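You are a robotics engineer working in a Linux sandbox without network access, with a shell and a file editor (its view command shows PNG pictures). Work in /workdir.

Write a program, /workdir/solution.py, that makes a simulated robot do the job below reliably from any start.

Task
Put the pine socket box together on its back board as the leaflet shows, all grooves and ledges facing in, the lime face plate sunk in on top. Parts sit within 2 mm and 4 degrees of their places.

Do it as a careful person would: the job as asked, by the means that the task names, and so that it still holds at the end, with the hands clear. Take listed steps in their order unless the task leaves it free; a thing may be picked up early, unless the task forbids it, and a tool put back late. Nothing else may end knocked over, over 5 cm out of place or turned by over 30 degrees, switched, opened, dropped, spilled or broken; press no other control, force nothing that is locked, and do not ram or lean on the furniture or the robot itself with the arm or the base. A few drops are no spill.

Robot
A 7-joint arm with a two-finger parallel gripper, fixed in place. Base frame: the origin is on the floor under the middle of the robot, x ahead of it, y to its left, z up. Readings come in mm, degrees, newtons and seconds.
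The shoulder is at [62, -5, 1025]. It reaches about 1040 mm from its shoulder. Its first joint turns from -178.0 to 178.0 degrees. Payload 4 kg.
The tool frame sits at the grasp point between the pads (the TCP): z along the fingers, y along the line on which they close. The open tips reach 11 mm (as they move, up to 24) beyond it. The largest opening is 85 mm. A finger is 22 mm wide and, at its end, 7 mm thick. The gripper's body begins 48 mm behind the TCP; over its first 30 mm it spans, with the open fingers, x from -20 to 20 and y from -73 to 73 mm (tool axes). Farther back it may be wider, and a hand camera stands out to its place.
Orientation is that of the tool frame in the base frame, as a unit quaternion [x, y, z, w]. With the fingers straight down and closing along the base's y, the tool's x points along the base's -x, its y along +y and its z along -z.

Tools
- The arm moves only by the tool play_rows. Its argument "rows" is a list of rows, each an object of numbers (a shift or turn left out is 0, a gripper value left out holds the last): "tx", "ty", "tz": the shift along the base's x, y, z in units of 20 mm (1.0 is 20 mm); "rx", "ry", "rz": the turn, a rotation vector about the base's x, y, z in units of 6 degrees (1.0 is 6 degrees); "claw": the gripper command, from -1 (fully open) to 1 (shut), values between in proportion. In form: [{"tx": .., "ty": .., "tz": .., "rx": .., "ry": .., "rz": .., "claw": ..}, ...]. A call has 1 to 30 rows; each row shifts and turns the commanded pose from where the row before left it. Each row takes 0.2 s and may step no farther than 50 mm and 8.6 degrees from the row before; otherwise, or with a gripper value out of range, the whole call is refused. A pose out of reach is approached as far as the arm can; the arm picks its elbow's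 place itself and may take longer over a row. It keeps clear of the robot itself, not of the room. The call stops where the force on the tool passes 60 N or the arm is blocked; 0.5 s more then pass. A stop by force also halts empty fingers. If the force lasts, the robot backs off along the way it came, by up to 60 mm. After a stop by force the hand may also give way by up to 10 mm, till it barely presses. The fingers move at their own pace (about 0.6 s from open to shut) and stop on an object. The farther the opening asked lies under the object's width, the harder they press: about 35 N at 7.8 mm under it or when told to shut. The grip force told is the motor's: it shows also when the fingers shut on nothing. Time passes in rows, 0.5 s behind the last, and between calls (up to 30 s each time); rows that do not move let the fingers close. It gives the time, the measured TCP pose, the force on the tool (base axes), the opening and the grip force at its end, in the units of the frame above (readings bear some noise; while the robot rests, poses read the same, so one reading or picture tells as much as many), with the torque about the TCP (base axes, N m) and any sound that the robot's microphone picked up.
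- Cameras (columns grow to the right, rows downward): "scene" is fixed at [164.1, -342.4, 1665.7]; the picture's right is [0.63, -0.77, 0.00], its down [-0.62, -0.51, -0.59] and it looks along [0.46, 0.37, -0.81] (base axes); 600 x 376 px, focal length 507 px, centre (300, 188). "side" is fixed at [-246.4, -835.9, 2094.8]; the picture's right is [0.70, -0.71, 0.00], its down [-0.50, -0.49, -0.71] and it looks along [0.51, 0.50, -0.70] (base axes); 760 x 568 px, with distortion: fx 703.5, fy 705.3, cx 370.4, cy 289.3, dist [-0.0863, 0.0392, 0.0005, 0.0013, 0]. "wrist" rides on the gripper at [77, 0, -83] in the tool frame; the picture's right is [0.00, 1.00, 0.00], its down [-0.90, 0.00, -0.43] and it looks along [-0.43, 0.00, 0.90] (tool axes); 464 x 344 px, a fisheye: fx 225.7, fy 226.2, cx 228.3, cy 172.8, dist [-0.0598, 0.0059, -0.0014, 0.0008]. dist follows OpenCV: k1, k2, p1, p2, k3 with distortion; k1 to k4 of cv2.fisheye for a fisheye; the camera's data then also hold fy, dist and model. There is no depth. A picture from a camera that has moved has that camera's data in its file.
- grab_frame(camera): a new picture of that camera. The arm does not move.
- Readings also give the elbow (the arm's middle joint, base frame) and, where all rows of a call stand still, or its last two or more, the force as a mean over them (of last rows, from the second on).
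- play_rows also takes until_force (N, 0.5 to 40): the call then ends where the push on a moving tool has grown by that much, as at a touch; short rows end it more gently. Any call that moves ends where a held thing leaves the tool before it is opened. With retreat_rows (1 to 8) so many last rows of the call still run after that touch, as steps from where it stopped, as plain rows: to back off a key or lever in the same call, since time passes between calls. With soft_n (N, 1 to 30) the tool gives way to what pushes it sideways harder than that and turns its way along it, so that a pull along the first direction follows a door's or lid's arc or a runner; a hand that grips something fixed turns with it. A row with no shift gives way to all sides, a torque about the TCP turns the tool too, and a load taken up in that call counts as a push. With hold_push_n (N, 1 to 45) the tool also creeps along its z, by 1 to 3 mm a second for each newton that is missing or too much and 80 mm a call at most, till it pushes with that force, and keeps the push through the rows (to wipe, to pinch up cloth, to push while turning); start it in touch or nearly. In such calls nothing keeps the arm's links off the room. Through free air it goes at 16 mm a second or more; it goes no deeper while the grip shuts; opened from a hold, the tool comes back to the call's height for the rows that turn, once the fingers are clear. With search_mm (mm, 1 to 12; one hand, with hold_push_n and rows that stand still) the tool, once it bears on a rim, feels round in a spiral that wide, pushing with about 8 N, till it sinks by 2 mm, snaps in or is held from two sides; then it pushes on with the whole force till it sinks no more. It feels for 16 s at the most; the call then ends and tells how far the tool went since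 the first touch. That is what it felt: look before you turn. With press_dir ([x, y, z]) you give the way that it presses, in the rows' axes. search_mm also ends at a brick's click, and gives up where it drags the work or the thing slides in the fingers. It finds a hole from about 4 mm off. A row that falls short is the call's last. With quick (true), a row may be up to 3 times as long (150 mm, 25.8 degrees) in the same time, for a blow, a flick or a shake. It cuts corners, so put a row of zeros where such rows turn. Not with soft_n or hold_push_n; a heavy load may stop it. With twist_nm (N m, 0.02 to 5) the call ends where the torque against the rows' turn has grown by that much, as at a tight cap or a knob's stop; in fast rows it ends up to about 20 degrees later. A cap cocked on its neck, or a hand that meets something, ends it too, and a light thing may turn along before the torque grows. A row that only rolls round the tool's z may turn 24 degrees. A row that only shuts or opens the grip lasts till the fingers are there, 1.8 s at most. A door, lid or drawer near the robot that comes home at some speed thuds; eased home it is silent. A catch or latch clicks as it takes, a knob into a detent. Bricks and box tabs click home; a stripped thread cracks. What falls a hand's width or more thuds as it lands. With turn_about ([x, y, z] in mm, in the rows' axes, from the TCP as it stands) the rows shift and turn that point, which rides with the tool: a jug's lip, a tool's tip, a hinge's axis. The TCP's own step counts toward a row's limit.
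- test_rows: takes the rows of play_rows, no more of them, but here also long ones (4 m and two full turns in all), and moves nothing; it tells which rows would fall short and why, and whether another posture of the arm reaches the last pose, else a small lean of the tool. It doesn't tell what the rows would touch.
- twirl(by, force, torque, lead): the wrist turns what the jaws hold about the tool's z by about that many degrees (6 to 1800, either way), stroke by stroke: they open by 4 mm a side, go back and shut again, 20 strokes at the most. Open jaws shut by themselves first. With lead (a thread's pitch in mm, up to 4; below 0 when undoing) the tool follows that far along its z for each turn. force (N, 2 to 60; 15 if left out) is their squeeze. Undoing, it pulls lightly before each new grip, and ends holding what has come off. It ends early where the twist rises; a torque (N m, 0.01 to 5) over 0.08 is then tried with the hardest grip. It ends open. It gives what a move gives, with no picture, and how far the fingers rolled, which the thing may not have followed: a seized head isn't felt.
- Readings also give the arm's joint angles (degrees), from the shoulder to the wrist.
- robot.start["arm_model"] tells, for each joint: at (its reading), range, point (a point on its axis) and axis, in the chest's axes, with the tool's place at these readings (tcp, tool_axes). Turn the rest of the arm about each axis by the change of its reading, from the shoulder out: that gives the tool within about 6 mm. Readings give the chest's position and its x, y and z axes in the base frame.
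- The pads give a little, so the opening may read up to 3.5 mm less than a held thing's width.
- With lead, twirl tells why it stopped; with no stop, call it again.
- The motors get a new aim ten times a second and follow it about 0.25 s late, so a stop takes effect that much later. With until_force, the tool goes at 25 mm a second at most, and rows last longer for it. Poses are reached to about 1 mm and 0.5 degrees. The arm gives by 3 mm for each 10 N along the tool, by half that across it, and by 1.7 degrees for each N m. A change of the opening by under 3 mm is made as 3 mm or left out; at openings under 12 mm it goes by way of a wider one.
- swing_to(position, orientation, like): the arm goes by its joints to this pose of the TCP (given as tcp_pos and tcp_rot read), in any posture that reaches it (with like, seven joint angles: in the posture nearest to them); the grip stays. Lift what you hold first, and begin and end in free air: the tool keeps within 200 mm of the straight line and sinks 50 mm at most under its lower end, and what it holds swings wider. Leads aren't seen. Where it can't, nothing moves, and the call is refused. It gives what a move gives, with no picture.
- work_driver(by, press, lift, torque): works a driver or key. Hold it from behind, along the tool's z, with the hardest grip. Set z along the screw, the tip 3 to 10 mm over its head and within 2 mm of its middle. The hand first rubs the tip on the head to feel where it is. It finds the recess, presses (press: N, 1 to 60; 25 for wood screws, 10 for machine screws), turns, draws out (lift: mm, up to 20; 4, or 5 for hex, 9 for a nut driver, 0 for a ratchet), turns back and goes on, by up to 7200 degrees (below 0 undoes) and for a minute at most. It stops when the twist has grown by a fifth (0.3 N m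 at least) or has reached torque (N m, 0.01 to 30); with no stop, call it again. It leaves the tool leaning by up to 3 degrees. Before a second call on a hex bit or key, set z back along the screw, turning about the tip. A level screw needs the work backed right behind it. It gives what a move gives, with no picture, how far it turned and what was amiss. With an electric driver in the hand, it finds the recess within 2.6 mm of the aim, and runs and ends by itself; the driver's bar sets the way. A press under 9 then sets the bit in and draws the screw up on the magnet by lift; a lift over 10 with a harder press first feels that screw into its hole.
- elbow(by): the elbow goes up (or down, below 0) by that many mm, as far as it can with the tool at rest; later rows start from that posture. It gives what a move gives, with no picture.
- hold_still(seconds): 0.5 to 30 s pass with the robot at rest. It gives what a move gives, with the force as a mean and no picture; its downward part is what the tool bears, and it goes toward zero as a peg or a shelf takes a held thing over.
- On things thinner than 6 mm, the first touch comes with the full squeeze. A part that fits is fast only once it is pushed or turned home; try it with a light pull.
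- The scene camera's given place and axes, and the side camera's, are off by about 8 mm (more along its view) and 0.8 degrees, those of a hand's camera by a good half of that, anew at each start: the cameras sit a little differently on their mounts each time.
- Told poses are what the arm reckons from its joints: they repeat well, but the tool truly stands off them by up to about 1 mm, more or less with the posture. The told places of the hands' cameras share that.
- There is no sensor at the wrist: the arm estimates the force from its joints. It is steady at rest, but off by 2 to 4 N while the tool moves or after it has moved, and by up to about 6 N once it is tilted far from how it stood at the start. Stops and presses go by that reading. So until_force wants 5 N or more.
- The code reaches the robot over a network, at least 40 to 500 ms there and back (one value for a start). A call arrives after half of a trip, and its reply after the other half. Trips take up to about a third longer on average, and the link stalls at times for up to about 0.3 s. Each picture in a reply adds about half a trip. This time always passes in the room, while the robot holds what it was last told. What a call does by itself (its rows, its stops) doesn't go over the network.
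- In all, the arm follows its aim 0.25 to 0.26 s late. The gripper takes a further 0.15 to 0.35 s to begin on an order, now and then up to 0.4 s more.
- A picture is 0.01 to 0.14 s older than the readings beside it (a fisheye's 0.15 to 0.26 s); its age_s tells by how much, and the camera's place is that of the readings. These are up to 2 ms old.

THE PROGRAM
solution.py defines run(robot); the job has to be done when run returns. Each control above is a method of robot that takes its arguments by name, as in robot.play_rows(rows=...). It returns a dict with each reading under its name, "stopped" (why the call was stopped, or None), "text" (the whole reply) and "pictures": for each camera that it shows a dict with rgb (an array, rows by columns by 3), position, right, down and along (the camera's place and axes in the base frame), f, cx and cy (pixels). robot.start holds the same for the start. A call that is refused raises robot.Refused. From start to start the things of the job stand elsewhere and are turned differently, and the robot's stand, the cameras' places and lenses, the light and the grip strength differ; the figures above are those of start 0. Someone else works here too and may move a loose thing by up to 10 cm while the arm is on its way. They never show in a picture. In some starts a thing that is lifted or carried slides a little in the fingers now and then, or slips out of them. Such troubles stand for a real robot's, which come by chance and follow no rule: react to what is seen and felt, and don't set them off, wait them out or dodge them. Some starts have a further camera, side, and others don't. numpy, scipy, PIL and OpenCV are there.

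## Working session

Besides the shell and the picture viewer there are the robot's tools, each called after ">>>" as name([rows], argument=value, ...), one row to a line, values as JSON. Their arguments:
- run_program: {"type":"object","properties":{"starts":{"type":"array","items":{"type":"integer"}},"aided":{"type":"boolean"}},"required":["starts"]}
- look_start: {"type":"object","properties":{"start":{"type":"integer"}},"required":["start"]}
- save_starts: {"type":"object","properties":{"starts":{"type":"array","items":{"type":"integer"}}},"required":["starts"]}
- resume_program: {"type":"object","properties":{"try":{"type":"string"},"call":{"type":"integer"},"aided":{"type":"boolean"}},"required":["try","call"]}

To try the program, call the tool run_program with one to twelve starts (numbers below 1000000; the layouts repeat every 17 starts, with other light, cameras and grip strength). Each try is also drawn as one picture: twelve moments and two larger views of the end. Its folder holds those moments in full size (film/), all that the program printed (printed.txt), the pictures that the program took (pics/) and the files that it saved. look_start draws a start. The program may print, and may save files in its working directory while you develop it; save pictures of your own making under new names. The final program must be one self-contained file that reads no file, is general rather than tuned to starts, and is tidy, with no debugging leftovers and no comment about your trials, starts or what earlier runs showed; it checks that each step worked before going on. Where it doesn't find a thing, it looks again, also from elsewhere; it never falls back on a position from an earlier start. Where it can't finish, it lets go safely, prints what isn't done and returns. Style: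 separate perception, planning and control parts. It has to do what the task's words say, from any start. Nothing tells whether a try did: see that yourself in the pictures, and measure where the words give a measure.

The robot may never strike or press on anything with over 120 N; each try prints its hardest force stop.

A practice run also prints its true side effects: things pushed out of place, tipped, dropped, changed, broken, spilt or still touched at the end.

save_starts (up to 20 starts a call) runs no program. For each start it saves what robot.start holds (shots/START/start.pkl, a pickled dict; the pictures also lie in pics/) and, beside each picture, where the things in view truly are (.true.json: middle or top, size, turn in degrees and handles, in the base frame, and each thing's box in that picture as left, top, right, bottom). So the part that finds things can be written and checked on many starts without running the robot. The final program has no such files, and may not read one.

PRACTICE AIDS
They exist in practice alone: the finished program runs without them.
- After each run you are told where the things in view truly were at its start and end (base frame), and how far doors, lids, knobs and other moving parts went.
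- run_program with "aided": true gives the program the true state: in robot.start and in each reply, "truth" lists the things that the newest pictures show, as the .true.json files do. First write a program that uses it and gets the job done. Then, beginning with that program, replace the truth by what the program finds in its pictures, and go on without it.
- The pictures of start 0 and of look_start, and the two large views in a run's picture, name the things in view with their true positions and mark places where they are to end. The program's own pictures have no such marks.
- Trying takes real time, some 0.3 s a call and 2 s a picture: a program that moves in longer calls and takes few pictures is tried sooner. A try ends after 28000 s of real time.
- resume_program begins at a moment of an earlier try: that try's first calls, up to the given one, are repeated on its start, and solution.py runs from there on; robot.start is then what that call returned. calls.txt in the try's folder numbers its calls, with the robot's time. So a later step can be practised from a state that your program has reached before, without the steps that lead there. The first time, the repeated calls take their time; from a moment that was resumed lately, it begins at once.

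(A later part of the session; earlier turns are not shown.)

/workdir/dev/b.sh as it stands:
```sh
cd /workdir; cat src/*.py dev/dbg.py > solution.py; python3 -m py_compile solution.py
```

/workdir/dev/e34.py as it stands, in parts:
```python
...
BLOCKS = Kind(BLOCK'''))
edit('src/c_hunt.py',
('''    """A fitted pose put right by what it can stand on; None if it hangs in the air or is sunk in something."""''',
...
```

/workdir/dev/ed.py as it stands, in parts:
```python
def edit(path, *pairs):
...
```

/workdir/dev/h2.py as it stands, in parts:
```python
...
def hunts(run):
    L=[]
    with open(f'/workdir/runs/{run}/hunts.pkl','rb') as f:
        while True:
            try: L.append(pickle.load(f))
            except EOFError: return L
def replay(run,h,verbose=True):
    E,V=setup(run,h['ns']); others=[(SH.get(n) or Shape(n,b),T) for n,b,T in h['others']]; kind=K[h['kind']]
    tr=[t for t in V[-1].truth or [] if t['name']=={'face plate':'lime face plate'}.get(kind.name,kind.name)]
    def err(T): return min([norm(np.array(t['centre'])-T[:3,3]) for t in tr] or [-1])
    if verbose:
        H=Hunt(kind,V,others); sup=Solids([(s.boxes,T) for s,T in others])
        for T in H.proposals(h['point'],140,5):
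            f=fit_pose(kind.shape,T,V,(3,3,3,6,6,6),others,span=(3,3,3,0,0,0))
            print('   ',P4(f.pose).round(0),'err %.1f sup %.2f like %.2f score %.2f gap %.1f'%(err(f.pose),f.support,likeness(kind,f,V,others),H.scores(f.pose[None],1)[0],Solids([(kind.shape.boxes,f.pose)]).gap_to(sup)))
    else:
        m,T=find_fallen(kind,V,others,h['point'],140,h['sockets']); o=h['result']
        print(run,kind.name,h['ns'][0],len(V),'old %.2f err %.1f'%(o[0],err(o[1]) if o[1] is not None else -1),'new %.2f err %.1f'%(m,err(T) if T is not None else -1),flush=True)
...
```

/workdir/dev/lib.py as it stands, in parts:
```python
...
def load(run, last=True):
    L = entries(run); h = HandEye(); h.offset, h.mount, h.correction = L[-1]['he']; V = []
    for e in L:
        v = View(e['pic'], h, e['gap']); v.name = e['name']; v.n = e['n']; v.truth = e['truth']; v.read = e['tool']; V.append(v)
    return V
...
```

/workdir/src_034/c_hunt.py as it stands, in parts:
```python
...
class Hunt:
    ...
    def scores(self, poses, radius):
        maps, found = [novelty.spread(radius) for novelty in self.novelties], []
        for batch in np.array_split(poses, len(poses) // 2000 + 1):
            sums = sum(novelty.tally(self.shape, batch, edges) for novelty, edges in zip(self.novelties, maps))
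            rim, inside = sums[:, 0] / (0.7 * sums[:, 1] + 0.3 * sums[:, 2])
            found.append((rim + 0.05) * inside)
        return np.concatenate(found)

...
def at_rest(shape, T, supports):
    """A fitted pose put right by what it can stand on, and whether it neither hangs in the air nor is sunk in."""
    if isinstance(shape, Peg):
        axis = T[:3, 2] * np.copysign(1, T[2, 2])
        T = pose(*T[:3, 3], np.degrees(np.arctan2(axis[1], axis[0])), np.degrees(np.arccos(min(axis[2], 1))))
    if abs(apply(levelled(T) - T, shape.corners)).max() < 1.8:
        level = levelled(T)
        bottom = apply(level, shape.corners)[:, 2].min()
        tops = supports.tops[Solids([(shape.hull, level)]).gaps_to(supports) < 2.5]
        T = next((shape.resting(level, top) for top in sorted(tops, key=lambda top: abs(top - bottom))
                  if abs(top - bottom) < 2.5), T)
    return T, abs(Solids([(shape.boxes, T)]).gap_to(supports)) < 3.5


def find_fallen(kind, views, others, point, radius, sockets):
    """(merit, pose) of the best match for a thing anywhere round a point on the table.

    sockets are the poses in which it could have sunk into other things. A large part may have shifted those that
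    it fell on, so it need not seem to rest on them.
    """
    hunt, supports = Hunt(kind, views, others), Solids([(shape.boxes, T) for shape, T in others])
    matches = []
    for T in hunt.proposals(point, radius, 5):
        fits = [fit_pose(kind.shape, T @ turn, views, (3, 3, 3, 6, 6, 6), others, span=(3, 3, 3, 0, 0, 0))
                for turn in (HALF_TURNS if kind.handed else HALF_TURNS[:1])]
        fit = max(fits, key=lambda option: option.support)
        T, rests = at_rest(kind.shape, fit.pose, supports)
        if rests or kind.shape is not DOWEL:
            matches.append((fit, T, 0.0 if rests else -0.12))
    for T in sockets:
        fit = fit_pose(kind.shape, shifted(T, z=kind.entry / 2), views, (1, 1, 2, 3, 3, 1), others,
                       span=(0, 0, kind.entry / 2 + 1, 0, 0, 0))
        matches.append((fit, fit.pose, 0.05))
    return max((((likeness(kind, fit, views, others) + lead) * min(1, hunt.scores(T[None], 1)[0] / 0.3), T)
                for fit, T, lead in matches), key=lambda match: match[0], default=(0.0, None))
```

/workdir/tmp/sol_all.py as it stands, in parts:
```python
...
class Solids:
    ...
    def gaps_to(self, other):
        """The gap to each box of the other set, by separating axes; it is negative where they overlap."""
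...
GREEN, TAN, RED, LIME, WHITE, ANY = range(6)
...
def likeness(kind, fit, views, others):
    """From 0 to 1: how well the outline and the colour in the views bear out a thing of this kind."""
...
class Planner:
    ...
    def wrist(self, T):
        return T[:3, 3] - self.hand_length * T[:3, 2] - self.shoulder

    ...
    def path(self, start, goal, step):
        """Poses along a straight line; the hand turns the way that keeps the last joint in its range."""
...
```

```bash
cd /workdir/dev; cat > e38.py <<'EOF'
from ed import edit
edit('src/c_hunt.py',
('gaps_to(supports) < 2.5]','gaps_to(supports) < 4.5]'),
('if abs(top - bottom) < 2.5), T)','if abs(top - bottom) < 4.5), T)'),
(('    return max((((likeness(kind','\n\n\n'[:0] or None),
'''
    def merit(fit, T, lead):
        """Wood must also have an outline of its own, to be told from other wood."""
        novel = 1.0 if kind.colour == LIME else min(1, hunt.scores(T[None], 1)[0] / 0.3)
        return (likeness(kind, fit, views, others) + lead) * novel

    return max(((merit(*match), match[1]) for match in matches), key=lambda match: match[0], default=(0.0, None))
'''))
EOF
python3 e38.py; tail -45 ../src/c_hunt.py; cat > h3.py <<'EOF'
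from h2 import *
import sys,os
runs=sorted(os.path.basename(os.path.dirname(f)) for f in glob.glob('/workdir/runs/0[23]*/hunts.pkl') if f>'/workdir/runs/033')[::-1]
for run in runs[int(sys.argv[1])::2]:
    for h in hunts(run):
        if h['kind'] in ('dowel','face plate'):
            try: replay(run,h,False)
            except Exception as e: print(run,'ERR',e)
EOF
(OMP_NUM_THREADS=1 timeout 550 python3 h3.py 0 > ../tmp/h3a.txt 2>&1 &) ; OMP_NUM_THREADS=1 timeout 550 python3 h3.py 1 > ../tmp/h3b.txt 2>&1; sleep 10; cat ../tmp/h3a.txt ../tmp/h3b.txt | sed 's/face plate/plate/' | awk '{d=$6-$10; e=$8-$12; if (d>0.02||d<-0.02||e>0.5||e<-0.5) print}'; cat ../tmp/h3a.txt ../tmp/h3b.txt | wc -l
```

```text
            if all(abs(apply(nearest_alike(T, other) - other, self.shape.corners)).max() > 8 for other in kept):
                kept.append(T)
        return kept[:count]


def at_rest(shape, T, supports):
    """A fitted pose put right by what it can stand on, and whether it neither hangs in the air nor is sunk in."""
    if isinstance(shape, Peg):
        axis = T[:3, 2] * np.copysign(1, T[2, 2])
        T = pose(*T[:3, 3], np.degrees(np.arctan2(axis[1], axis[0])), np.degrees(np.arccos(min(axis[2], 1))))
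    if abs(apply(levelled(T) - T, shape.corners)).max() < 1.8:
        level = levelled(T)
        bottom = apply(level, shape.corners)[:, 2].min()
        tops = supports.tops[Solids([(shape.hull, level)]).gaps_to(supports) < 4.5]
        T = next((shape.resting(level, top) for top in sorted(tops, key=lambda top: abs(top - bottom))
                  if abs(top - bottom) < 4.5), T)
    return T, abs(Solids([(shape.boxes, T)]).gap_to(supports)) < 3.5


def find_fallen(kind, views, others, point, radius, sockets):
    """(merit, pose) of the best match for a thing anywhere round a point on the table.

    sockets are the poses in which it could have sunk into other things. A large part may have shifted those that
    it fell on, so it need not seem to rest on them.
    """
    hunt, supports = Hunt(kind, views, others), Solids([(shape.boxes, T) for shape, T in others])
    matches = []
    for T in hunt.proposals(point, radius, 5):
        fits = [fit_pose(kind.shape, T @ turn, views, (3, 3, 3, 6, 6, 6), others, span=(3, 3, 3, 0, 0, 0))
                for turn in (HALF_TURNS if kind.handed else HALF_TURNS[:1])]
        fit = max(fits, key=lambda option: option.support)
        T, rests = at_rest(kind.shape, fit.pose, supports)
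        if rests or kind.shape is not DOWEL:
            matches.append((fit, T, 0.0 if rests else -0.12))
    for T in sockets:
        fit = fit_pose(kind.shape, shifted(T, z=kind.entry / 2), views, (1, 1, 2, 3, 3, 1), others,
                       span=(0, 0, kind.entry / 2 + 1, 0, 0, 0))
        matches.append((fit, fit.pose, 0.05))

    def merit(fit, T, lead):
        """Wood must also have an outline of its own, to be told from other wood."""
        novel = 1.0 if kind.colour == LIME else min(1, hunt.scores(T[None], 1)[0] / 0.3)
        return (likeness(kind, fit, views, others) + lead) * novel

    return max(((merit(*match), match[1]) for match in matches), key=lambda match: match[0], default=(0.0, None))
034_start9 dowel 31 8 old 0.67 err 3.5 new 0.67 err 0.9
033_start9 plate 101 4 old 0.00 err 305.7 new 0.66 err 0.4
033_start9 plate 101 8 old 0.40 err 19.0 new 0.65 err 0.4
033_start9 plate 114 4 old 0.00 err 305.2 new 0.66 err 0.5
033_start9 plate 114 8 old 0.00 err 305.1 new 0.66 err 0.5
033_start9 plate 122 4 old 0.00 err 305.7 new 0.66 err 0.6
033_start9 plate 122 8 old 0.00 err 305.7 new 0.67 err 0.5
033_start9 plate 135 4 old 0.00 err 307.4 new 0.68 err 0.6
033_start9 plate 135 8 old 0.00 err 307.6 new 0.67 err 0.5
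033_start9 plate 143 4 old 0.00 err 304.9 new 0.63 err 0.3
033_start9 plate 143 8 old 0.00 err 304.9 new 0.63 err 0.4
033_start11 dowel 27 4 old 0.14 err 79.5 new 0.66 err 1.9
033_start11 dowel 27 8 old 0.59 err 5.2 new 0.59 err 1.6
035_start3 plate 120 4 old 0.42 err 0.8 new 0.81 err 0.8
035_start3 plate 120 8 old 0.45 err 0.7 new 0.83 err 0.7
035_start3 plate 138 4 old 0.38 err 1.1 new 0.88 err 1.1
035_start3 plate 138 8 old 0.34 err 0.8 new 0.82 err 0.8
035_start21 plate 136 4 old 0.50 err 2.2 new 0.84 err 2.2
035_start21 plate 136 8 old 0.47 err 2.5 new 0.81 err 2.5
035_start21 plate 154 4 old 0.38 err 4.8 new 0.76 err 1.9
035_start21 plate 154 8 old 0.36 err 2.4 new 0.76 err 2.4
035_start15 dowel 19 4 old 0.75 err 4.2 new 0.75 err 1.8
034_start4 plate 132 4 old 0.65 err 0.6 new 0.82 err 0.6
034_start4 plate 132 8 old 0.65 err 0.7 new 0.86 err 0.7
033_start7 plate 105 4 old 0.11 err 15.9 new 0.69 err 2.0
033_start7 plate 105 8 old 0.19 err 16.6 new 0.67 err 2.0
83
```

```bash
cd /workdir; cp -r src src_036; cat src/*.py > solution.py; python3 -m py_compile solution.py; awk 'length>120' solution.py; python3 - <<'EOF'
import ast,re,collections
s=open('solution.py').read(); t=ast.parse(s)
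names=[n.name for n in ast.walk(t) if isinstance(n,(ast.FunctionDef,ast.ClassDef))]+[x.id for n in t.body if isinstance(n,ast.Assign) for tt in n.targets for x in ast.walk(tt) if isinstance(x,ast.Name)]
print([n for n in names if len(re.findall(r'\b'+n+r'\b',s))<2])
for f in ast.walk(t):
    if isinstance(f,ast.FunctionDef):
        st={x.id for x in ast.walk(f) if isinstance(x,ast.Name) and isinstance(x.ctx,ast.Store)}|{a.arg for a in f.args.args}
        ld={x.id for x in ast.walk(f) if isinstance(x,ast.Name) and isinstance(x.ctx,ast.Load)}
        if st-ld-{'_','self'}: print(f.name,st-ld-{'_','self'})
EOF
wc -l solution.py; grep -n "open(\|print(" solution.py
```

```text
['__post_init__']
2164 solution.py
2145:                print(f"Trying again: {trouble}.")
2164:        print(f"Not finished: {trouble}. Not mounted: {', '.join(left) or 'nothing'}.")
```

>>> run_program(starts=[127,128,129,130,131,132,133,134,135,136,137,138])

```text
start 127: the program ran to its end; ended at 818 s after 451 calls; force stops 0; side effects: none; picture: runs/036_start127/film.png
truly, at the start (base frame, mm): dowel middle [498.0, -33.0, 759.0], turned -86.0 degrees; dowel middle [501.0, -73.0, 759.0], turned -86.0 degrees; dowel middle [503.0, -113.0, 759.0], turned -86.0 degrees; dowel middle [506.0, -153.0, 759.0], turned -86.0 degrees; long side middle [623.0, -395.0, 760.0], turned -13.0 degrees; end piece middle [424.0, 16.0, 760.0], turned 29.0 degrees; long side middle [646.0, -298.0, 760.0], turned 6.0 degrees; end piece middle [539.0, 64.0, 760.0], turned -75.0 degrees; lime face plate middle [521.0, 288.0, 754.0], turned -97.0 degrees; dowel block middle [502.0, -93.0, 746.0], turned -86.0 degrees; back board middle [620.0, -125.0, 749.0], turned -90.0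 degrees
truly, at the end (base frame, mm): dowel middle [654.0, -184.0, 761.0], turned 15.0 degrees; dowel middle [654.0, -64.0, 761.0], turned 140.0 degrees; dowel middle [588.0, -185.0, 761.0], turned -45.0 degrees; dowel middle [588.0, -65.0, 761.0], turned -137.0 degrees; long side middle [654.0, -124.0, 775.0], turned -90.0 degrees; end piece middle [621.0, -32.0, 775.0], turned 90.0 degrees; long side middle [588.0, -125.0, 775.0], turned 90.0 degrees; end piece middle [622.0, -217.0, 775.0], turned -90.0 degrees; lime face plate middle [621.0, -124.0, 794.0], turned -90.0 degrees; back board middle [621.0, -124.0, 749.0], turned -90.0 degrees; dowel block middle [502.0, -93.0, 746.0], turned -86.0 degrees; socket box leaflet middle [707.0, 233.0, 873.0], turned -90.0 degrees
truly, parts that move: brown carton right top flap turns from 90 (shut) to 0 (open) degrees: -0 at the start, -0 to -0 on the way, -0 at the end

start 128: the program ran to its end; ended at 1302 s after 637 calls; force stops 0; side effects: none; picture: runs/036_start128/film.png
truly, at the start (base frame, mm): long side middle [703.0, -258.0, 760.0], turned 177.0 degrees; end piece middle [670.0, 95.0, 760.0], turned 32.0 degrees; long side middle [683.0, -352.0, 760.0], turned -26.0 degrees; end piece middle [598.0, 155.0, 760.0], turned 86.0 degrees; lime face plate middle [620.0, 301.0, 754.0], turned -111.0 degrees; clip-in switch middle [460.0, -502.0, 750.0], turned -85.0 degrees
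truly, at the end (base frame, mm): long side middle [687.0, -74.0, 775.0], turned 90.0 degrees; end piece middle [721.0, -166.0, 775.0], turned -90.0 degrees; long side middle [754.0, -74.0, 775.0], turned -90.0 degrees; end piece middle [722.0, 18.0, 775.0], turned 90.0 degrees; lime face plate middle [721.0, -75.0, 794.0], turned -90.0 degrees; back board middle [721.0, -74.0, 749.0], turned -90.0 degrees; dowel block middle [594.0, 26.0, 746.0], turned -76.0 degrees; socket box leaflet middle [823.0, 284.0, 873.0], turned -86.0 degrees; plate rest middle [620.0, 301.0, 746.0], turned -111.0 degrees
truly, parts that move: brown carton right top flap turns from 90 (shut) to 0 (open) degrees: -0 at the start, -0 to -0 on the way, -0 at the end

start 129: the program ran to its end; ended at 827 s after 467 calls; force stops 0; side effects: none; picture: runs/036_start129/film.png
truly, at the start (base frame, mm): dowel middle [608.0, 118.0, 759.0], turned -114.0 degrees; dowel middle [592.0, 81.0, 759.0], turned -114.0 degrees; dowel middle [575.0, 45.0, 759.0], turned -114.0 degrees; dowel middle [559.0, 8.0, 759.0], turned -114.0 degrees; long side middle [868.0, 56.0, 760.0], turned -87.0 degrees; end piece middle [584.0, 257.0, 760.0], turned -109.0 degrees; long side middle [634.0, -153.0, 760.0], turned -50.0 degrees; end piece middle [668.0, 268.0, 760.0], turned -106.0 degrees; lime face plate middle [595.0, 393.0, 754.0], turned -93.0 degrees; plate rest middle [595.0, 393.0, 746.0], turned -93.0 degrees; dowel block middle [584.0, 63.0, 746.0], turned -114.0 degrees; back board middle [720.0, 75.0, 749.0], turned -90.0 degrees
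truly, at the end (base frame, mm): dowel middle [754.0, 16.0, 761.0], turned -15.0 degrees; dowel middle [753.0, 136.0, 761.0], turned 150.0 degrees; dowel middle [688.0, 16.0, 761.0], turned -44.0 degrees; dowel middle [687.0, 136.0, 761.0], turned 150.0 degrees; long side middle [687.0, 76.0, 775.0], turned 91.0 degrees; end piece middle [722.0, -16.0, 775.0], turned -90.0 degrees; long side middle [754.0, 76.0, 775.0], turned -89.0 degrees; end piece middle [720.0, 168.0, 775.0], turned 91.0 degrees; lime face plate middle [720.0, 77.0, 794.0], turned -89.0 degrees; back board middle [720.0, 76.0, 749.0], turned -90.0 degrees; dowel block middle [583.0, 63.0, 746.0], turned -114.0 degrees; plate rest middle [595.0, 393.0, 746.0], turned -93.0 degrees; socket box leaflet middle [830.0, 428.0, 873.0], turned -89.0 degrees

start 130: the program ran to its end; ended at 785 s after 451 calls; force stops 0; side effects: none; picture: runs/036_start130/film.png
truly, at the start (base frame, mm): dowel middle [431.0, 13.0, 759.0], turned -76.0 degrees; dowel middle [440.0, -25.0, 759.0], turned -76.0 degrees; dowel middle [450.0, -64.0, 759.0], turned -76.0 degrees; dowel middle [460.0, -103.0, 759.0], turned -76.0 degrees; long side middle [482.0, -356.0, 760.0], turned 168.0 degrees; end piece middle [422.0, 155.0, 760.0], turned 15.0 degrees; long side middle [534.0, -261.0, 760.0], turned 156.0 degrees; end piece middle [380.0, 68.0, 760.0], turned -169.0 degrees; lime face plate middle [421.0, 328.0, 754.0], turned -102.0 degrees; socket box leaflet middle [655.0, 289.0, 873.0], turned -92.0 degrees; plate rest middle [421.0, 328.0, 746.0], turned -102.0 degrees; dowel block middle [445.0, -45.0, 746.0], turned -76.0 degrees; back board middle [570.0, -75.0, 749.0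], turned -90.0 degrees
truly, at the end (base frame, mm): dowel middle [604.0, -134.0, 761.0], turned 45.0 degrees; dowel middle [604.0, -14.0, 761.0], turned 165.0 degrees; dowel middle [538.0, -134.0, 761.0], turned -42.0 degrees; dowel middle [537.0, -14.0, 761.0], turned -142.0 degrees; long side middle [605.0, -74.0, 775.0], turned -90.0 degrees; end piece middle [571.0, 19.0, 775.0], turned 90.0 degrees; long side middle [537.0, -74.0, 775.0], turned 90.0 degrees; end piece middle [571.0, -166.0, 775.0], turned -90.0 degrees; lime face plate middle [571.0, -74.0, 794.0], turned -90.0 degrees; back board middle [571.0, -74.0, 749.0], turned -90.0 degrees; dowel block middle [445.0, -45.0, 746.0], turned -76.0 degrees; socket box leaflet middle [655.0, 289.0, 873.0], turned -92.0 degrees
truly, parts that move: brown carton right top flap turns from 90 (shut) to 0 (open) degrees: -0 at the start, -0 to -0 on the way, -0 at the end

start 131: the program ran to its end; ended at 1649 s after 809 calls; force stops 0; side effects: none; picture: runs/036_start131/film.png
truly, at the start (base frame, mm): dowel middle [492.0, -8.0, 759.0], turned -73.0 degrees; dowel middle [504.0, -47.0, 759.0], turned -73.0 degrees; dowel middle [516.0, -85.0, 759.0], turned -73.0 degrees; dowel middle [528.0, -123.0, 759.0], turned -73.0 degrees; long side middle [621.0, -290.0, 760.0], turned -176.0 degrees; end piece middle [552.0, -199.0, 760.0], turned 172.0 degrees; long side middle [641.0, -386.0, 760.0], turned -32.0 degrees; end piece middle [566.0, 98.0, 760.0], turned 130.0 degrees; lime face plate middle [564.0, 277.0, 754.0], turned -86.0 degrees; plate rest middle [564.0, 277.0, 746.0], turned -86.0 degrees; socket box leaflet middle [753.0, 229.0, 873.0], turned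 -98.0 degrees; red tape gun middle [508.0, 552.0, 769.0], turned 5.0 degrees; dowel block middle [510.0, -66.0, 746.0], turned -73.0 degrees
truly, at the end (base frame, mm): dowel middle [705.0, -185.0, 761.0], turned 75.0 degrees; dowel middle [703.0, -65.0, 761.0], turned 145.0 degrees; dowel middle [638.0, -186.0, 761.0], turned -44.0 degrees; dowel middle [637.0, -66.0, 761.0], turned -164.0 degrees; long side middle [638.0, -126.0, 775.0], turned 91.0 degrees; end piece middle [671.0, -33.0, 775.0], turned 91.0 degrees; long side middle [704.0, -125.0, 775.0], turned -89.0 degrees; end piece middle [673.0, -218.0, 775.0], turned -90.0 degrees; lime face plate middle [671.0, -125.0, 794.0], turned -89.0 degrees; back board middle [671.0, -125.0, 749.0], turned -89.0 degrees; dowel block middle [510.0, -66.0, 746.0], turned -73.0 degrees; socket box leaflet middle [753.0, 229.0, 873.0], turned -98.0 degrees
truly, parts that move: brown carton right top flap turns from 90 (shut) to 0 (open) degrees: -0 at the start, -0 to -0 on the way, -0 at the end
Trying again: the dowel has left the fingers.
Trying again: the long side has left the fingers.
Trying again: the end piece has left the fingers.
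Trying again: the face plate has left the fingers.
Trying again: the face plate has left the fingers.

start 132: the program ran to its end; ended at 843 s after 457 calls; force stops 0; side effects: none; picture: runs/036_start132/film.png
truly, at the start (base frame, mm): dowel middle [583.0, -28.0, 759.0], turned -107.0 degrees; dowel middle [571.0, -66.0, 759.0], turned -107.0 degrees; dowel middle [560.0, -104.0, 759.0], turned -107.0 degrees; long side middle [774.0, -290.0, 760.0], turned 174.0 degrees; end piece middle [630.0, 44.0, 760.0], turned 176.0 degrees; long side middle [629.0, -392.0, 760.0], turned -28.0 degrees; end piece middle [556.0, 80.0, 760.0], turned -85.0 degrees; lime face plate middle [602.0, 262.0, 754.0], turned -70.0 degrees; plate rest middle [602.0, 262.0, 746.0], turned -70.0 degrees; dowel block middle [566.0, -85.0, 746.0], turned -107.0 degrees
truly, at the end (base frame, mm): dowel middle [754.0, -134.0, 761.0], turned -15.0 degrees; dowel middle [754.0, -14.0, 761.0], turned 146.0 degrees; dowel middle [688.0, -134.0, 761.0], turned -20.0 degrees; long side middle [688.0, -74.0, 775.0], turned 90.0 degrees; end piece middle [720.0, 18.0, 775.0], turned 90.0 degrees; long side middle [754.0, -74.0, 775.0], turned -90.0 degrees; end piece middle [722.0, -166.0, 775.0], turned -90.0 degrees; lime face plate middle [722.0, -73.0, 794.0], turned -90.0 degrees; back board middle [721.0, -74.0, 749.0], turned -90.0 degrees; dowel block middle [565.0, -85.0, 746.0], turned -107.0 degrees; clip-in blank middle [650.0, -502.0, 748.0], turned -86.0 degrees; clip-in switch middle [555.0, -502.0, 750.0], turned -93.0 degrees
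truly, parts that move: brown carton right top flap turns from 90 (shut) to 0 (open) degrees: -0 at the start, -0 to -0 on the way, -0 at the end

start 133: the program ran to its end; ended at 916 s after 500 calls; force stops 0; side effects: none; picture: runs/036_start133/film.png
truly, at the start (base frame, mm): long side middle [532.0, -187.0, 760.0], turned -18.0 degrees; end piece middle [445.0, 351.0, 760.0], turned -139.0 degrees; long side middle [574.0, -298.0, 760.0], turned -27.0 degrees; end piece middle [450.0, 130.0, 760.0], turned -24.0 degrees; lime face plate middle [547.0, 332.0, 754.0], turned -73.0 degrees; dowel block middle [486.0, -10.0, 746.0], turned -100.0 degrees; back board middle [620.0, 25.0, 749.0], turned -90.0 degrees
truly, at the end (base frame, mm): long side middle [588.0, 26.0, 775.0], turned 90.0 degrees; end piece middle [621.0, -66.0, 775.0], turned -90.0 degrees; long side middle [654.0, 26.0, 775.0], turned -90.0 degrees; end piece middle [622.0, 118.0, 775.0], turned 90.0 degrees; lime face plate middle [621.0, 25.0, 794.0], turned -90.0 degrees; back board middle [621.0, 25.0, 749.0], turned -90.0 degrees; dowel block middle [486.0, -9.0, 746.0], turned -100.0 degrees; plate rest middle [547.0, 332.0, 746.0], turned -73.0 degrees; socket box leaflet middle [731.0, 385.0, 873.0], turned -90.0 degrees
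truly, parts that move: brown carton right top flap turns from 90 (shut) to 0 (open) degrees: -0 at the start, -0 to -0 on the way, -0 at the end
Trying again: the dowel has left the fingers.

start 134: the program ran to its end; ended at 922 s after 517 calls; force stops 0; side effects: none; picture: runs/036_start134/film.png
truly, at the start (base frame, mm): dowel middle [481.0, -125.0, 759.0], turned -74.0 degrees; dowel middle [492.0, -164.0, 759.0], turned -74.0 degrees; dowel middle [503.0, -202.0, 759.0], turned -74.0 degrees; dowel middle [514.0, -241.0, 759.0], turned -74.0 degrees; long side middle [669.0, -329.0, 760.0], turned -5.0 degrees; end piece middle [502.0, 79.0, 760.0], turned -8.0 degrees; long side middle [517.0, -409.0, 760.0], turned -20.0 degrees; end piece middle [463.0, 170.0, 760.0], turned -59.0 degrees; lime face plate middle [545.0, 270.0, 754.0], turned -92.0 degrees; socket box leaflet middle [710.0, 231.0, 873.0], turned -94.0 degrees; plate rest middle [545.0, 270.0, 746.0], turned -92.0 degrees; back board middle [620.0, -125.0, 749.0], turned -90.0 degrees; dowel block middle [497.0, -183.0, 746.0], turned -74.0 degrees
truly, at the end (base frame, mm): dowel middle [654.0, -184.0, 761.0], turned 75.0 degrees; dowel middle [654.0, -64.0, 761.0], turned 165.0 degrees; dowel middle [588.0, -184.0, 761.0], turned -15.0 degrees; dowel middle [588.0, -64.0, 761.0], turned -95.0 degrees; long side middle [655.0, -124.0, 775.0], turned -90.0 degrees; end piece middle [622.0, -32.0, 775.0], turned 90.0 degrees; long side middle [588.0, -124.0, 775.0], turned 90.0 degrees; end piece middle [622.0, -217.0, 775.0], turned -90.0 degrees; lime face plate middle [622.0, -124.0, 794.0], turned 90.0 degrees; back board middle [621.0, -124.0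, 749.0], turned -90.0 degrees; dowel block middle [497.0, -182.0, 746.0], turned -74.0 degrees; socket box leaflet middle [710.0, 231.0, 873.0], turned -94.0 degrees; plate rest middle [545.0, 270.0, 746.0], turned -92.0 degrees
truly, parts that move: brown carton right top flap turns from 90 (shut) to 0 (open) degrees: -0 at the start, -0 to -0 on the way, -0 at the end
Trying again: the dowel has left the fingers.
Trying again: the dowel has left the fingers.

start 135: the program ran to its end; ended at 804 s after 452 calls; force stops 0; side effects: none; picture: runs/036_start135/film.png
truly, at the start (base frame, mm): dowel middle [492.0, -10.0, 759.0], turned -79.0 degrees; dowel middle [500.0, -49.0, 759.0], turned -79.0 degrees; dowel middle [507.0, -88.0, 759.0], turned -79.0 degrees; dowel middle [515.0, -127.0, 759.0], turned -79.0 degrees; long side middle [608.0, -199.0, 760.0], turned 177.0 degrees; end piece middle [577.0, 100.0, 760.0], turned -175.0 degrees; long side middle [633.0, -318.0, 760.0], turned 28.0 degrees; end piece middle [584.0, -25.0, 760.0], turned -155.0 degrees; lime face plate middle [603.0, 273.0, 754.0], turned -81.0 degrees; dowel block middle [503.0, -68.0, 746.0], turned -79.0 degrees; plate rest middle [603.0, 273.0, 746.0], turned -81.0 degrees; back board middle [670.0, -25.0, 749.0], turned -90.0 degrees
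truly, at the end (base frame, mm): dowel middle [704.0, -85.0, 761.0], turned 45.0 degrees; dowel middle [704.0, 35.0, 761.0], turned 135.0 degrees; dowel middle [638.0, -85.0, 761.0], turned -15.0 degrees; dowel middle [638.0, 35.0, 761.0], turned -135.0 degrees; long side middle [638.0, -26.0, 775.0], turned 91.0 degrees; end piece middle [671.0, 67.0, 775.0], turned 90.0 degrees; long side middle [705.0, -25.0, 775.0], turned -90.0 degrees; end piece middle [672.0, -117.0, 775.0], turned -89.0 degrees; lime face plate middle [671.0, -26.0, 794.0], turned -89.0 degrees; back board middle [671.0, -25.0, 749.0], turned -90.0 degrees; dowel block middle [504.0, -69.0, 746.0], turned -79.0 degrees; plate rest middle [603.0, 273.0, 746.0], turned -81.0 degrees; socket box leaflet middle [781.0, 335.0, 873.0], turned -90.0 degrees
truly, parts that move: brown carton right top flap turns from 90 (shut) to 0 (open) degrees: -0 at the start, -0 to -0 on the way, -0 at the end

start 136: the program ran to its end; ended at 952 s after 450 calls; force stops 0; side effects: none; picture: runs/036_start136/film.png
truly, at the start (base frame, mm): dowel middle [510.0, 25.0, 759.0], turned -95.0 degrees; dowel middle [507.0, -15.0, 759.0], turned -95.0 degrees; dowel middle [504.0, -54.0, 759.0], turned -95.0 degrees; dowel middle [501.0, -94.0, 759.0], turned -95.0 degrees; long side middle [597.0, -189.0, 760.0], turned 166.0 degrees; end piece middle [495.0, 217.0, 760.0], turned 52.0 degrees; long side middle [692.0, -267.0, 760.0], turned 7.0 degrees; end piece middle [647.0, 363.0, 760.0], turned -159.0 degrees; lime face plate middle [580.0, 345.0, 754.0], turned -90.0 degrees; dowel block middle [506.0, -35.0, 746.0], turned -95.0 degrees; back board middle [670.0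, -25.0, 749.0], turned -90.0 degrees
truly, at the end (base frame, mm): dowel middle [703.0, -84.0, 761.0], turned 29.0 degrees; dowel middle [703.0, 36.0, 761.0], turned 144.0 degrees; dowel middle [637.0, -84.0, 761.0], turned -30.0 degrees; dowel middle [636.0, 36.0, 761.0], turned -165.0 degrees; long side middle [703.0, -24.0, 775.0], turned -90.0 degrees; end piece middle [670.0, 69.0, 775.0], turned 90.0 degrees; long side middle [636.0, -24.0, 775.0], turned 90.0 degrees; end piece middle [670.0, -116.0, 775.0], turned -90.0 degrees; lime face plate middle [670.0, -24.0, 794.0], turned -90.0 degrees; back board middle [670.0, -24.0, 749.0], turned -90.0 degrees; dowel block middle [506.0, -34.0, 746.0], turned -95.0 degrees; socket box leaflet middle [781.0, 335.0, 873.0], turned -90.0 degrees; plate rest middle [580.0, 345.0, 746.0], turned -90.0 degrees
truly, parts that move: brown carton right top flap turns from 90 (shut) to 0 (open) degrees: -0 at the start, -0 to -0 on the way, -0 at the end

start 137: the program ran to its end; ended at 751 s after 281 calls; force stops 0; side effects: none; picture: runs/036_start137/film.png
truly, at the start (base frame, mm): long side middle [593.0, -225.0, 760.0], turned 12.0 degrees; end piece middle [393.0, 166.0, 760.0], turned 29.0 degrees; long side middle [567.0, -342.0, 760.0], turned 146.0 degrees; end piece middle [388.0, -84.0, 760.0], turned 163.0 degrees; lime face plate middle [434.0, 366.0, 754.0], turned -90.0 degrees; dowel block middle [451.0, 17.0, 746.0], turned -92.0 degrees; back board middle [570.0, -25.0, 749.0], turned -90.0 degrees; clip-in switch middle [405.0, -452.0, 750.0], turned -93.0 degrees; clip-in blank middle [500.0, -452.0, 748.0], turned -86.0 degrees; clip-in switch middle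 [310.0, -452.0, 750.0], turned -85.0 degrees
truly, at the end (base frame, mm): dowel middle [453.0, 77.0, 759.0], turned -92.0 degrees; dowel middle [451.0, 37.0, 759.0], turned -92.0 degrees; dowel middle [450.0, -3.0, 759.0], turned -92.0 degrees; dowel middle [446.0, -41.0, 759.0], turned -107.0 degrees; long side middle [593.0, -225.0, 760.0], turned 12.0 degrees; end piece middle [393.0, 166.0, 760.0], turned 29.0 degrees; long side middle [567.0, -342.0, 760.0], turned 146.0 degrees; end piece middle [388.0, -84.0, 760.0], turned 163.0 degrees; lime face plate middle [434.0, 366.0, 754.0], turned -90.0 degrees; back board middle [570.0, -25.0, 749.0], turned -90.0 degrees; dowel block middle [451.0, 17.0, 746.0], turned -92.0 degrees; socket box leaflet middle [681.0, 335.0, 873.0], turned -90.0 degrees; plate rest middle [434.0, 366.0, 746.0], turned -90.0 degrees
truly, parts that move: brown carton right top flap turns from 90 (shut) to 0 (open) degrees: -0 at the start, -0 to -0 on the way, -0 at the end; brown carton right wall turns from 90 (shut) to 0 (open) degrees: 2 at the start, 2 to 2 on the way, 2 at the end; brown carton back top flap turns from 90 (shut) to 0 (open) degrees: 0 at the start, 0 to 0 on the way, 0 at the end; brown carton back wall turns from 90 (shut) to 0 (open) degrees: 178 at the start, 178 to 178 on the way, 178 at the end; brown carton right bottom flap turns from 90 (shut) to 0 (open) degrees: -0 at the start, -0 to -0 on the way, -0 at the end
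Trying again: the dowel has left the fingers.
Not finished: the dowel was not found again. Not mounted: 4 x dowel, 2 x long side, 2 x end piece, 1 x face plate.

start 138: the program ran to its end; ended at 1221 s after 646 calls; force stops 0; side effects: none; picture: runs/036_start138/film.png
truly, at the start (base frame, mm): long side middle [714.0, -152.0, 760.0], turned -166.0 degrees; end piece middle [568.0, 185.0, 760.0], turned -106.0 degrees; long side middle [692.0, -288.0, 760.0], turned 172.0 degrees; end piece middle [699.0, 375.0, 760.0], turned 4.0 degrees; lime face plate middle [572.0, 335.0, 754.0], turned -88.0 degrees; clip-in switch middle [460.0, -402.0, 750.0], turned -85.0 degrees; clip-in switch middle [460.0, -467.0, 750.0], turned -87.0 degrees; clip-in switch middle [555.0, -402.0, 750.0], turned -93.0 degrees; clip-in switch middle [555.0, -467.0, 750.0], turned -96.0 degrees; clip-in blank middle [650.0, -402.0, 748.0], turned -86.0 degrees; blue fuse middle [430.0, -605.0, 753.0], turned -82.0 degrees; clip-in switch middle [650.0, -467.0, 750.0], turned -90.0 degrees
truly, at the end (base frame, mm): long side middle [687.0, 26.0, 775.0], turned 90.0 degrees; end piece middle [722.0, -66.0, 775.0], turned -90.0 degrees; long side middle [755.0, 27.0, 775.0], turned -90.0 degrees; end piece middle [720.0, 119.0, 775.0], turned 90.0 degrees; lime face plate middle [722.0, 26.0, 794.0], turned -89.0 degrees; back board middle [721.0, 26.0, 749.0], turned -90.0 degrees; dowel block middle [557.0, 52.0, 746.0], turned -74.0 degrees; plate rest middle [572.0, 335.0, 746.0], turned -88.0 degrees; socket box leaflet middle [831.0, 385.0, 873.0], turned -90.0 degrees
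Trying again: the end piece has left the fingers.
Trying again: the end piece has left the fingers.
```

```bash
cd /workdir; cp solution.py tmp/clean_036.py; ls runs/036_start137 runs/036_start137/pics | head -90 | tr '\n' ' '; sed -n 60,100p runs/036_start137/calls.txt | cut -c1-200
```

```text
runs/036_start137: calls.txt film film.png pics printed.txt solution.py  runs/036_start137/pics: 000_scene.json 000_scene.png 000_side.json 000_side.png 000_wrist.json 000_wrist.png 008_wrist.json 008_wrist.png 011_wrist.json 011_wrist.png 015_wrist.json 015_wrist.png 019_wrist.json 019_wrist.png 023_wrist.json 023_wrist.png 029_wrist.json 029_wrist.png 032_wrist.json 032_wrist.png 037_wrist.json 037_wrist.png 042_wrist.json 042_wrist.png 047_wrist.json 047_wrist.png 051_wrist.json 051_wrist.png 069_wrist.json 069_wrist.png 073_wrist.json 073_wrist.png 078_wrist.json 078_wrist.png 081_wrist.json 081_wrist.png 085_wrist.json 085_wrist.png 090_wrist.json 090_wrist.png 094_wrist.json 094_wrist.png 110_wrist.json 110_wrist.png 113_wrist.json 113_wrist.png 118_wrist.json 118_wrist.png 123_wrist.json 123_wrist.png 127_wrist.json 127_wrist.png 130_wrist.json 130_wrist.png 135_wrist.json 135_wrist.png 140_wrist.json 140_wrist.png 145_wrist.json 145_wrist.png 148_wrist.json 148_wrist.png 153_wrist.json 153_wrist.png 156_wrist.json 156_wrist.png 159_wrist.json 159_wrist.png 164_wrist.json 164_wrist.png 167_wrist.json 167_wrist.png 171_wrist.json 171_wrist.png 176_wrist.json 176_wrist.png 179_wrist.json 179_wrist.png 183_wrist.json 183_wrist.png 186_wrist.json 60 136.5 s grab_frame
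61 139.1 s play_rows
62 140.9 s hold_still
63 141.2 s grab_frame
64 144.1 s play_rows
65 145.9 s hold_still
66 146.1 s grab_frame
67 180.4 s play_rows
68 183.3 s play_rows
69 185.1 s hold_still
70 185.4 s grab_frame
71 188.3 s play_rows
72 190.1 s hold_still
73 190.3 s grab_frame
74 193.1 s play_rows
75 194.8 s play_rows
76 195.8 s play_rows
77 197.1 s hold_still
78 198.1 s play_rows
79 199.6 s play_rows
80 201.4 s play_rows
81 202.6 s play_rows
82 204.1 s play_rows
83 206.1 s play_rows
84 207.9 s play_rows
85 210.7 s play_rows
86 212.4 s hold_still
87 212.7 s grab_frame
88 215.8 s play_rows
89 217.6 s hold_still
90 217.9 s grab_frame
91 221.6 s play_rows
92 223.3 s elbow
93 225.0 s hold_still
94 225.3 s grab_frame
95 228.9 s play_rows
96 232.1 s play_rows
97 233.7 s elbow
98 235.5 s hold_still
99 235.7 s grab_frame
100 246.9 s play_rows
```

View /workdir/runs/036_start137/film.png

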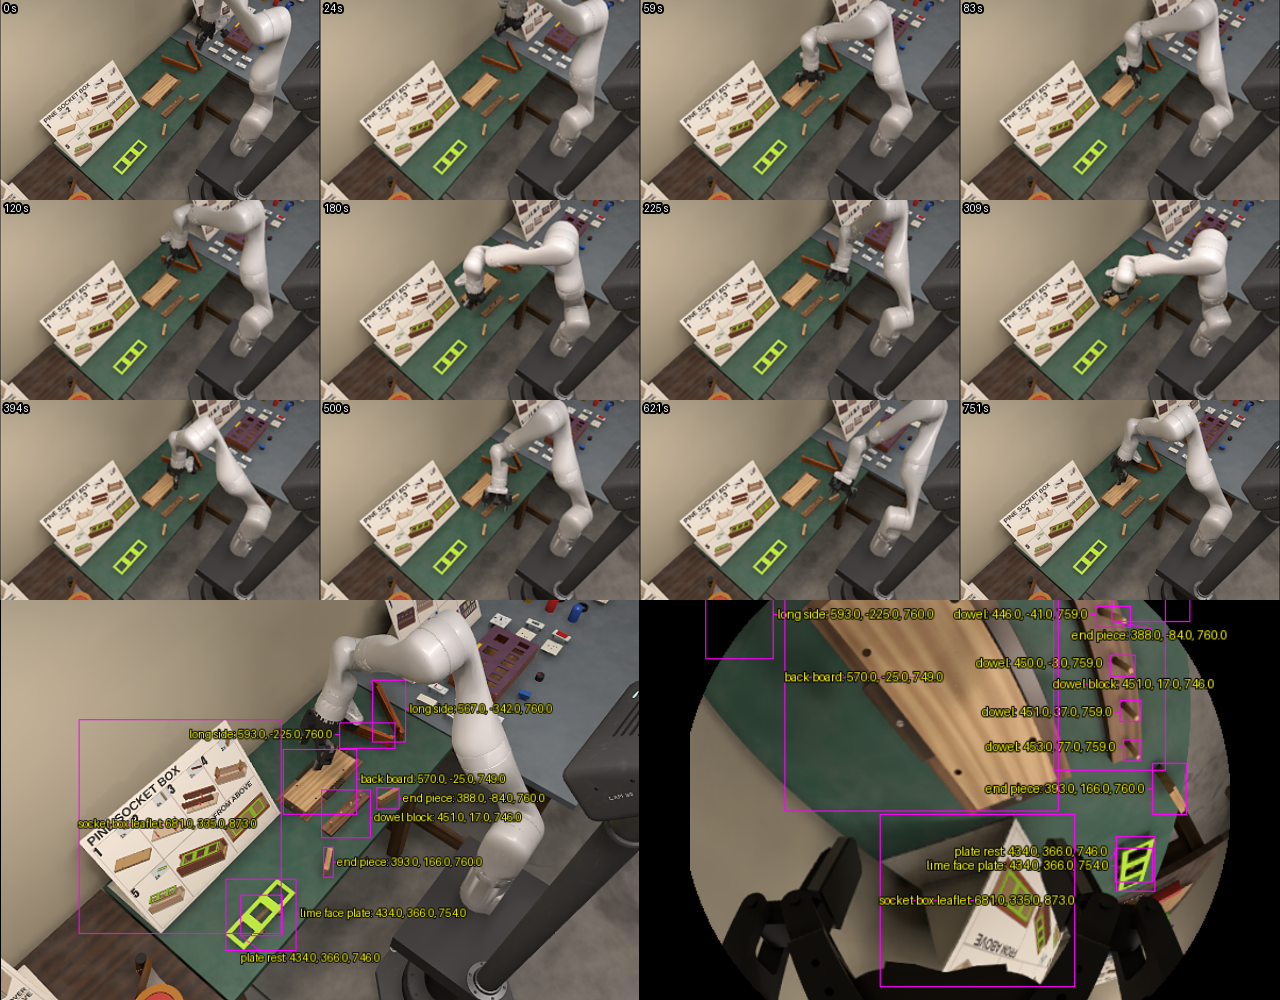

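```bash
cd /workdir; sh dev/b.sh; echo "LIMIT=1500" >> solution.py
```

```text
(no output)
```

>>> run_program(starts=[137,128], aided=true)

```text
start 137: the program ran to its end; ended at 912 s after 481 calls; force stops 0; side effects: none; picture: runs/037_start137/film.png
truly, at the start (base frame, mm): long side middle [593.0, -225.0, 760.0], turned 12.0 degrees; end piece middle [393.0, 166.0, 760.0], turned 29.0 degrees; long side middle [567.0, -342.0, 760.0], turned 146.0 degrees; end piece middle [388.0, -84.0, 760.0], turned 163.0 degrees; lime face plate middle [434.0, 366.0, 754.0], turned -90.0 degrees; dowel block middle [451.0, 17.0, 746.0], turned -92.0 degrees; back board middle [570.0, -25.0, 749.0], turned -90.0 degrees; clip-in switch middle [405.0, -452.0, 750.0], turned -93.0 degrees; clip-in blank middle [500.0, -452.0, 748.0], turned -86.0 degrees; clip-in switch middle [310.0, -452.0, 750.0], turned -85.0 degrees
truly, at the end (base frame, mm): long side middle [605.0, -26.0, 775.0], turned -90.0 degrees; end piece middle [572.0, -118.0, 775.0], turned -90.0 degrees; long side middle [539.0, -26.0, 775.0], turned 90.0 degrees; end piece middle [572.0, 67.0, 775.0], turned 90.0 degrees; lime face plate middle [572.0, -25.0, 794.0], turned -90.0 degrees; back board middle [571.0, -25.0, 749.0], turned -90.0 degrees; dowel block middle [451.0, 17.0, 746.0], turned -92.0 degrees; socket box leaflet middle [681.0, 335.0, 873.0], turned -90.0 degrees
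truly, parts that move: brown carton right top flap turns from 90 (shut) to 0 (open) degrees: -0 at the start, -0 to -0 on the way, -0 at the end

start 128: the program ran to its end; ended at 903 s after 446 calls; force stops 0; side effects: none; picture: runs/037_start128/film.png
truly, at the start (base frame, mm): long side middle [703.0, -258.0, 760.0], turned 177.0 degrees; end piece middle [670.0, 95.0, 760.0], turned 32.0 degrees; long side middle [683.0, -352.0, 760.0], turned -26.0 degrees; end piece middle [598.0, 155.0, 760.0], turned 86.0 degrees; lime face plate middle [620.0, 301.0, 754.0], turned -111.0 degrees; clip-in switch middle [460.0, -502.0, 750.0], turned -85.0 degrees
truly, at the end (base frame, mm): long side middle [688.0, -75.0, 775.0], turned 90.0 degrees; end piece middle [722.0, -168.0, 775.0], turned -90.0 degrees; long side middle [755.0, -75.0, 775.0], turned -90.0 degrees; end piece middle [722.0, 17.0, 775.0], turned 90.0 degrees; lime face plate middle [722.0, -75.0, 794.0], turned -90.0 degrees; back board middle [721.0, -74.0, 749.0], turned -90.0 degrees; dowel block middle [595.0, 26.0, 746.0], turned -76.0 degrees; socket box leaflet middle [823.0, 284.0, 873.0], turned -86.0 degrees; plate rest middle [620.0, 301.0, 746.0], turned -111.0 degrees
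truly, parts that move: brown carton right top flap turns from 90 (shut) to 0 (open) degrees: -0 at the start, -0 to -0 on the way, -0 at the end
```

```bash
cd /workdir; ls runs/036_start137/pics/*wrist.png | wc -l; grep -c grab_frame runs/036_start137/calls.txt; cat runs/036_start137/pics/110_wrist.json | head -c 600; echo; python3 - <<'EOF'
import json,glob
for f in sorted(glob.glob('/workdir/runs/036_start137/pics/*wrist.json'))[14:32]:
    d=json.load(open(f)); print(f[-14:],d.get('position'))
EOF
```

```text
69
68
{"position": [536.5, 23.8, 881.0], "right": [0.295, -0.9555, 0.003], "down": [-0.669, -0.2043, 0.7147], "along": [-0.6823, -0.2128, -0.6994], "f": 225.7, "cx": 228.3, "cy": 172.8, "fy": 226.2, "dist": [-0.0598, 0.0059, -0.0014, 0.0008], "model": "fisheye", "age_s": 0.211}
078_wrist.json [527.9, 80.8, 1028.6]
081_wrist.json [527.4, 263.6, 1028.8]
085_wrist.json [527.5, 446.0, 1029.7]
090_wrist.json [539.8, -46.8, 919.0]
094_wrist.json [540.5, -47.2, 881.2]
110_wrist.json [536.5, 23.8, 881.0]
113_wrist.json [410.0, 23.6, 881.4]
118_wrist.json [408.8, -104.7, 880.8]
123_wrist.json [535.7, -104.4, 881.1]
127_wrist.json [539.4, -42.3, 881.4]
130_wrist.json [450.8, 47.0, 881.0]
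135_wrist.json [358.7, -43.7, 921.0]
140_wrist.json [450.8, -131.3, 881.5]
145_wrist.json [528.0, -283.4, 1029.2]
148_wrist.json [528.1, -100.1, 1028.8]
153_wrist.json [527.4, 81.6, 1028.9]
156_wrist.json [528.0, 263.6, 1029.2]
159_wrist.json [527.2, 446.0, 1028.9]
```

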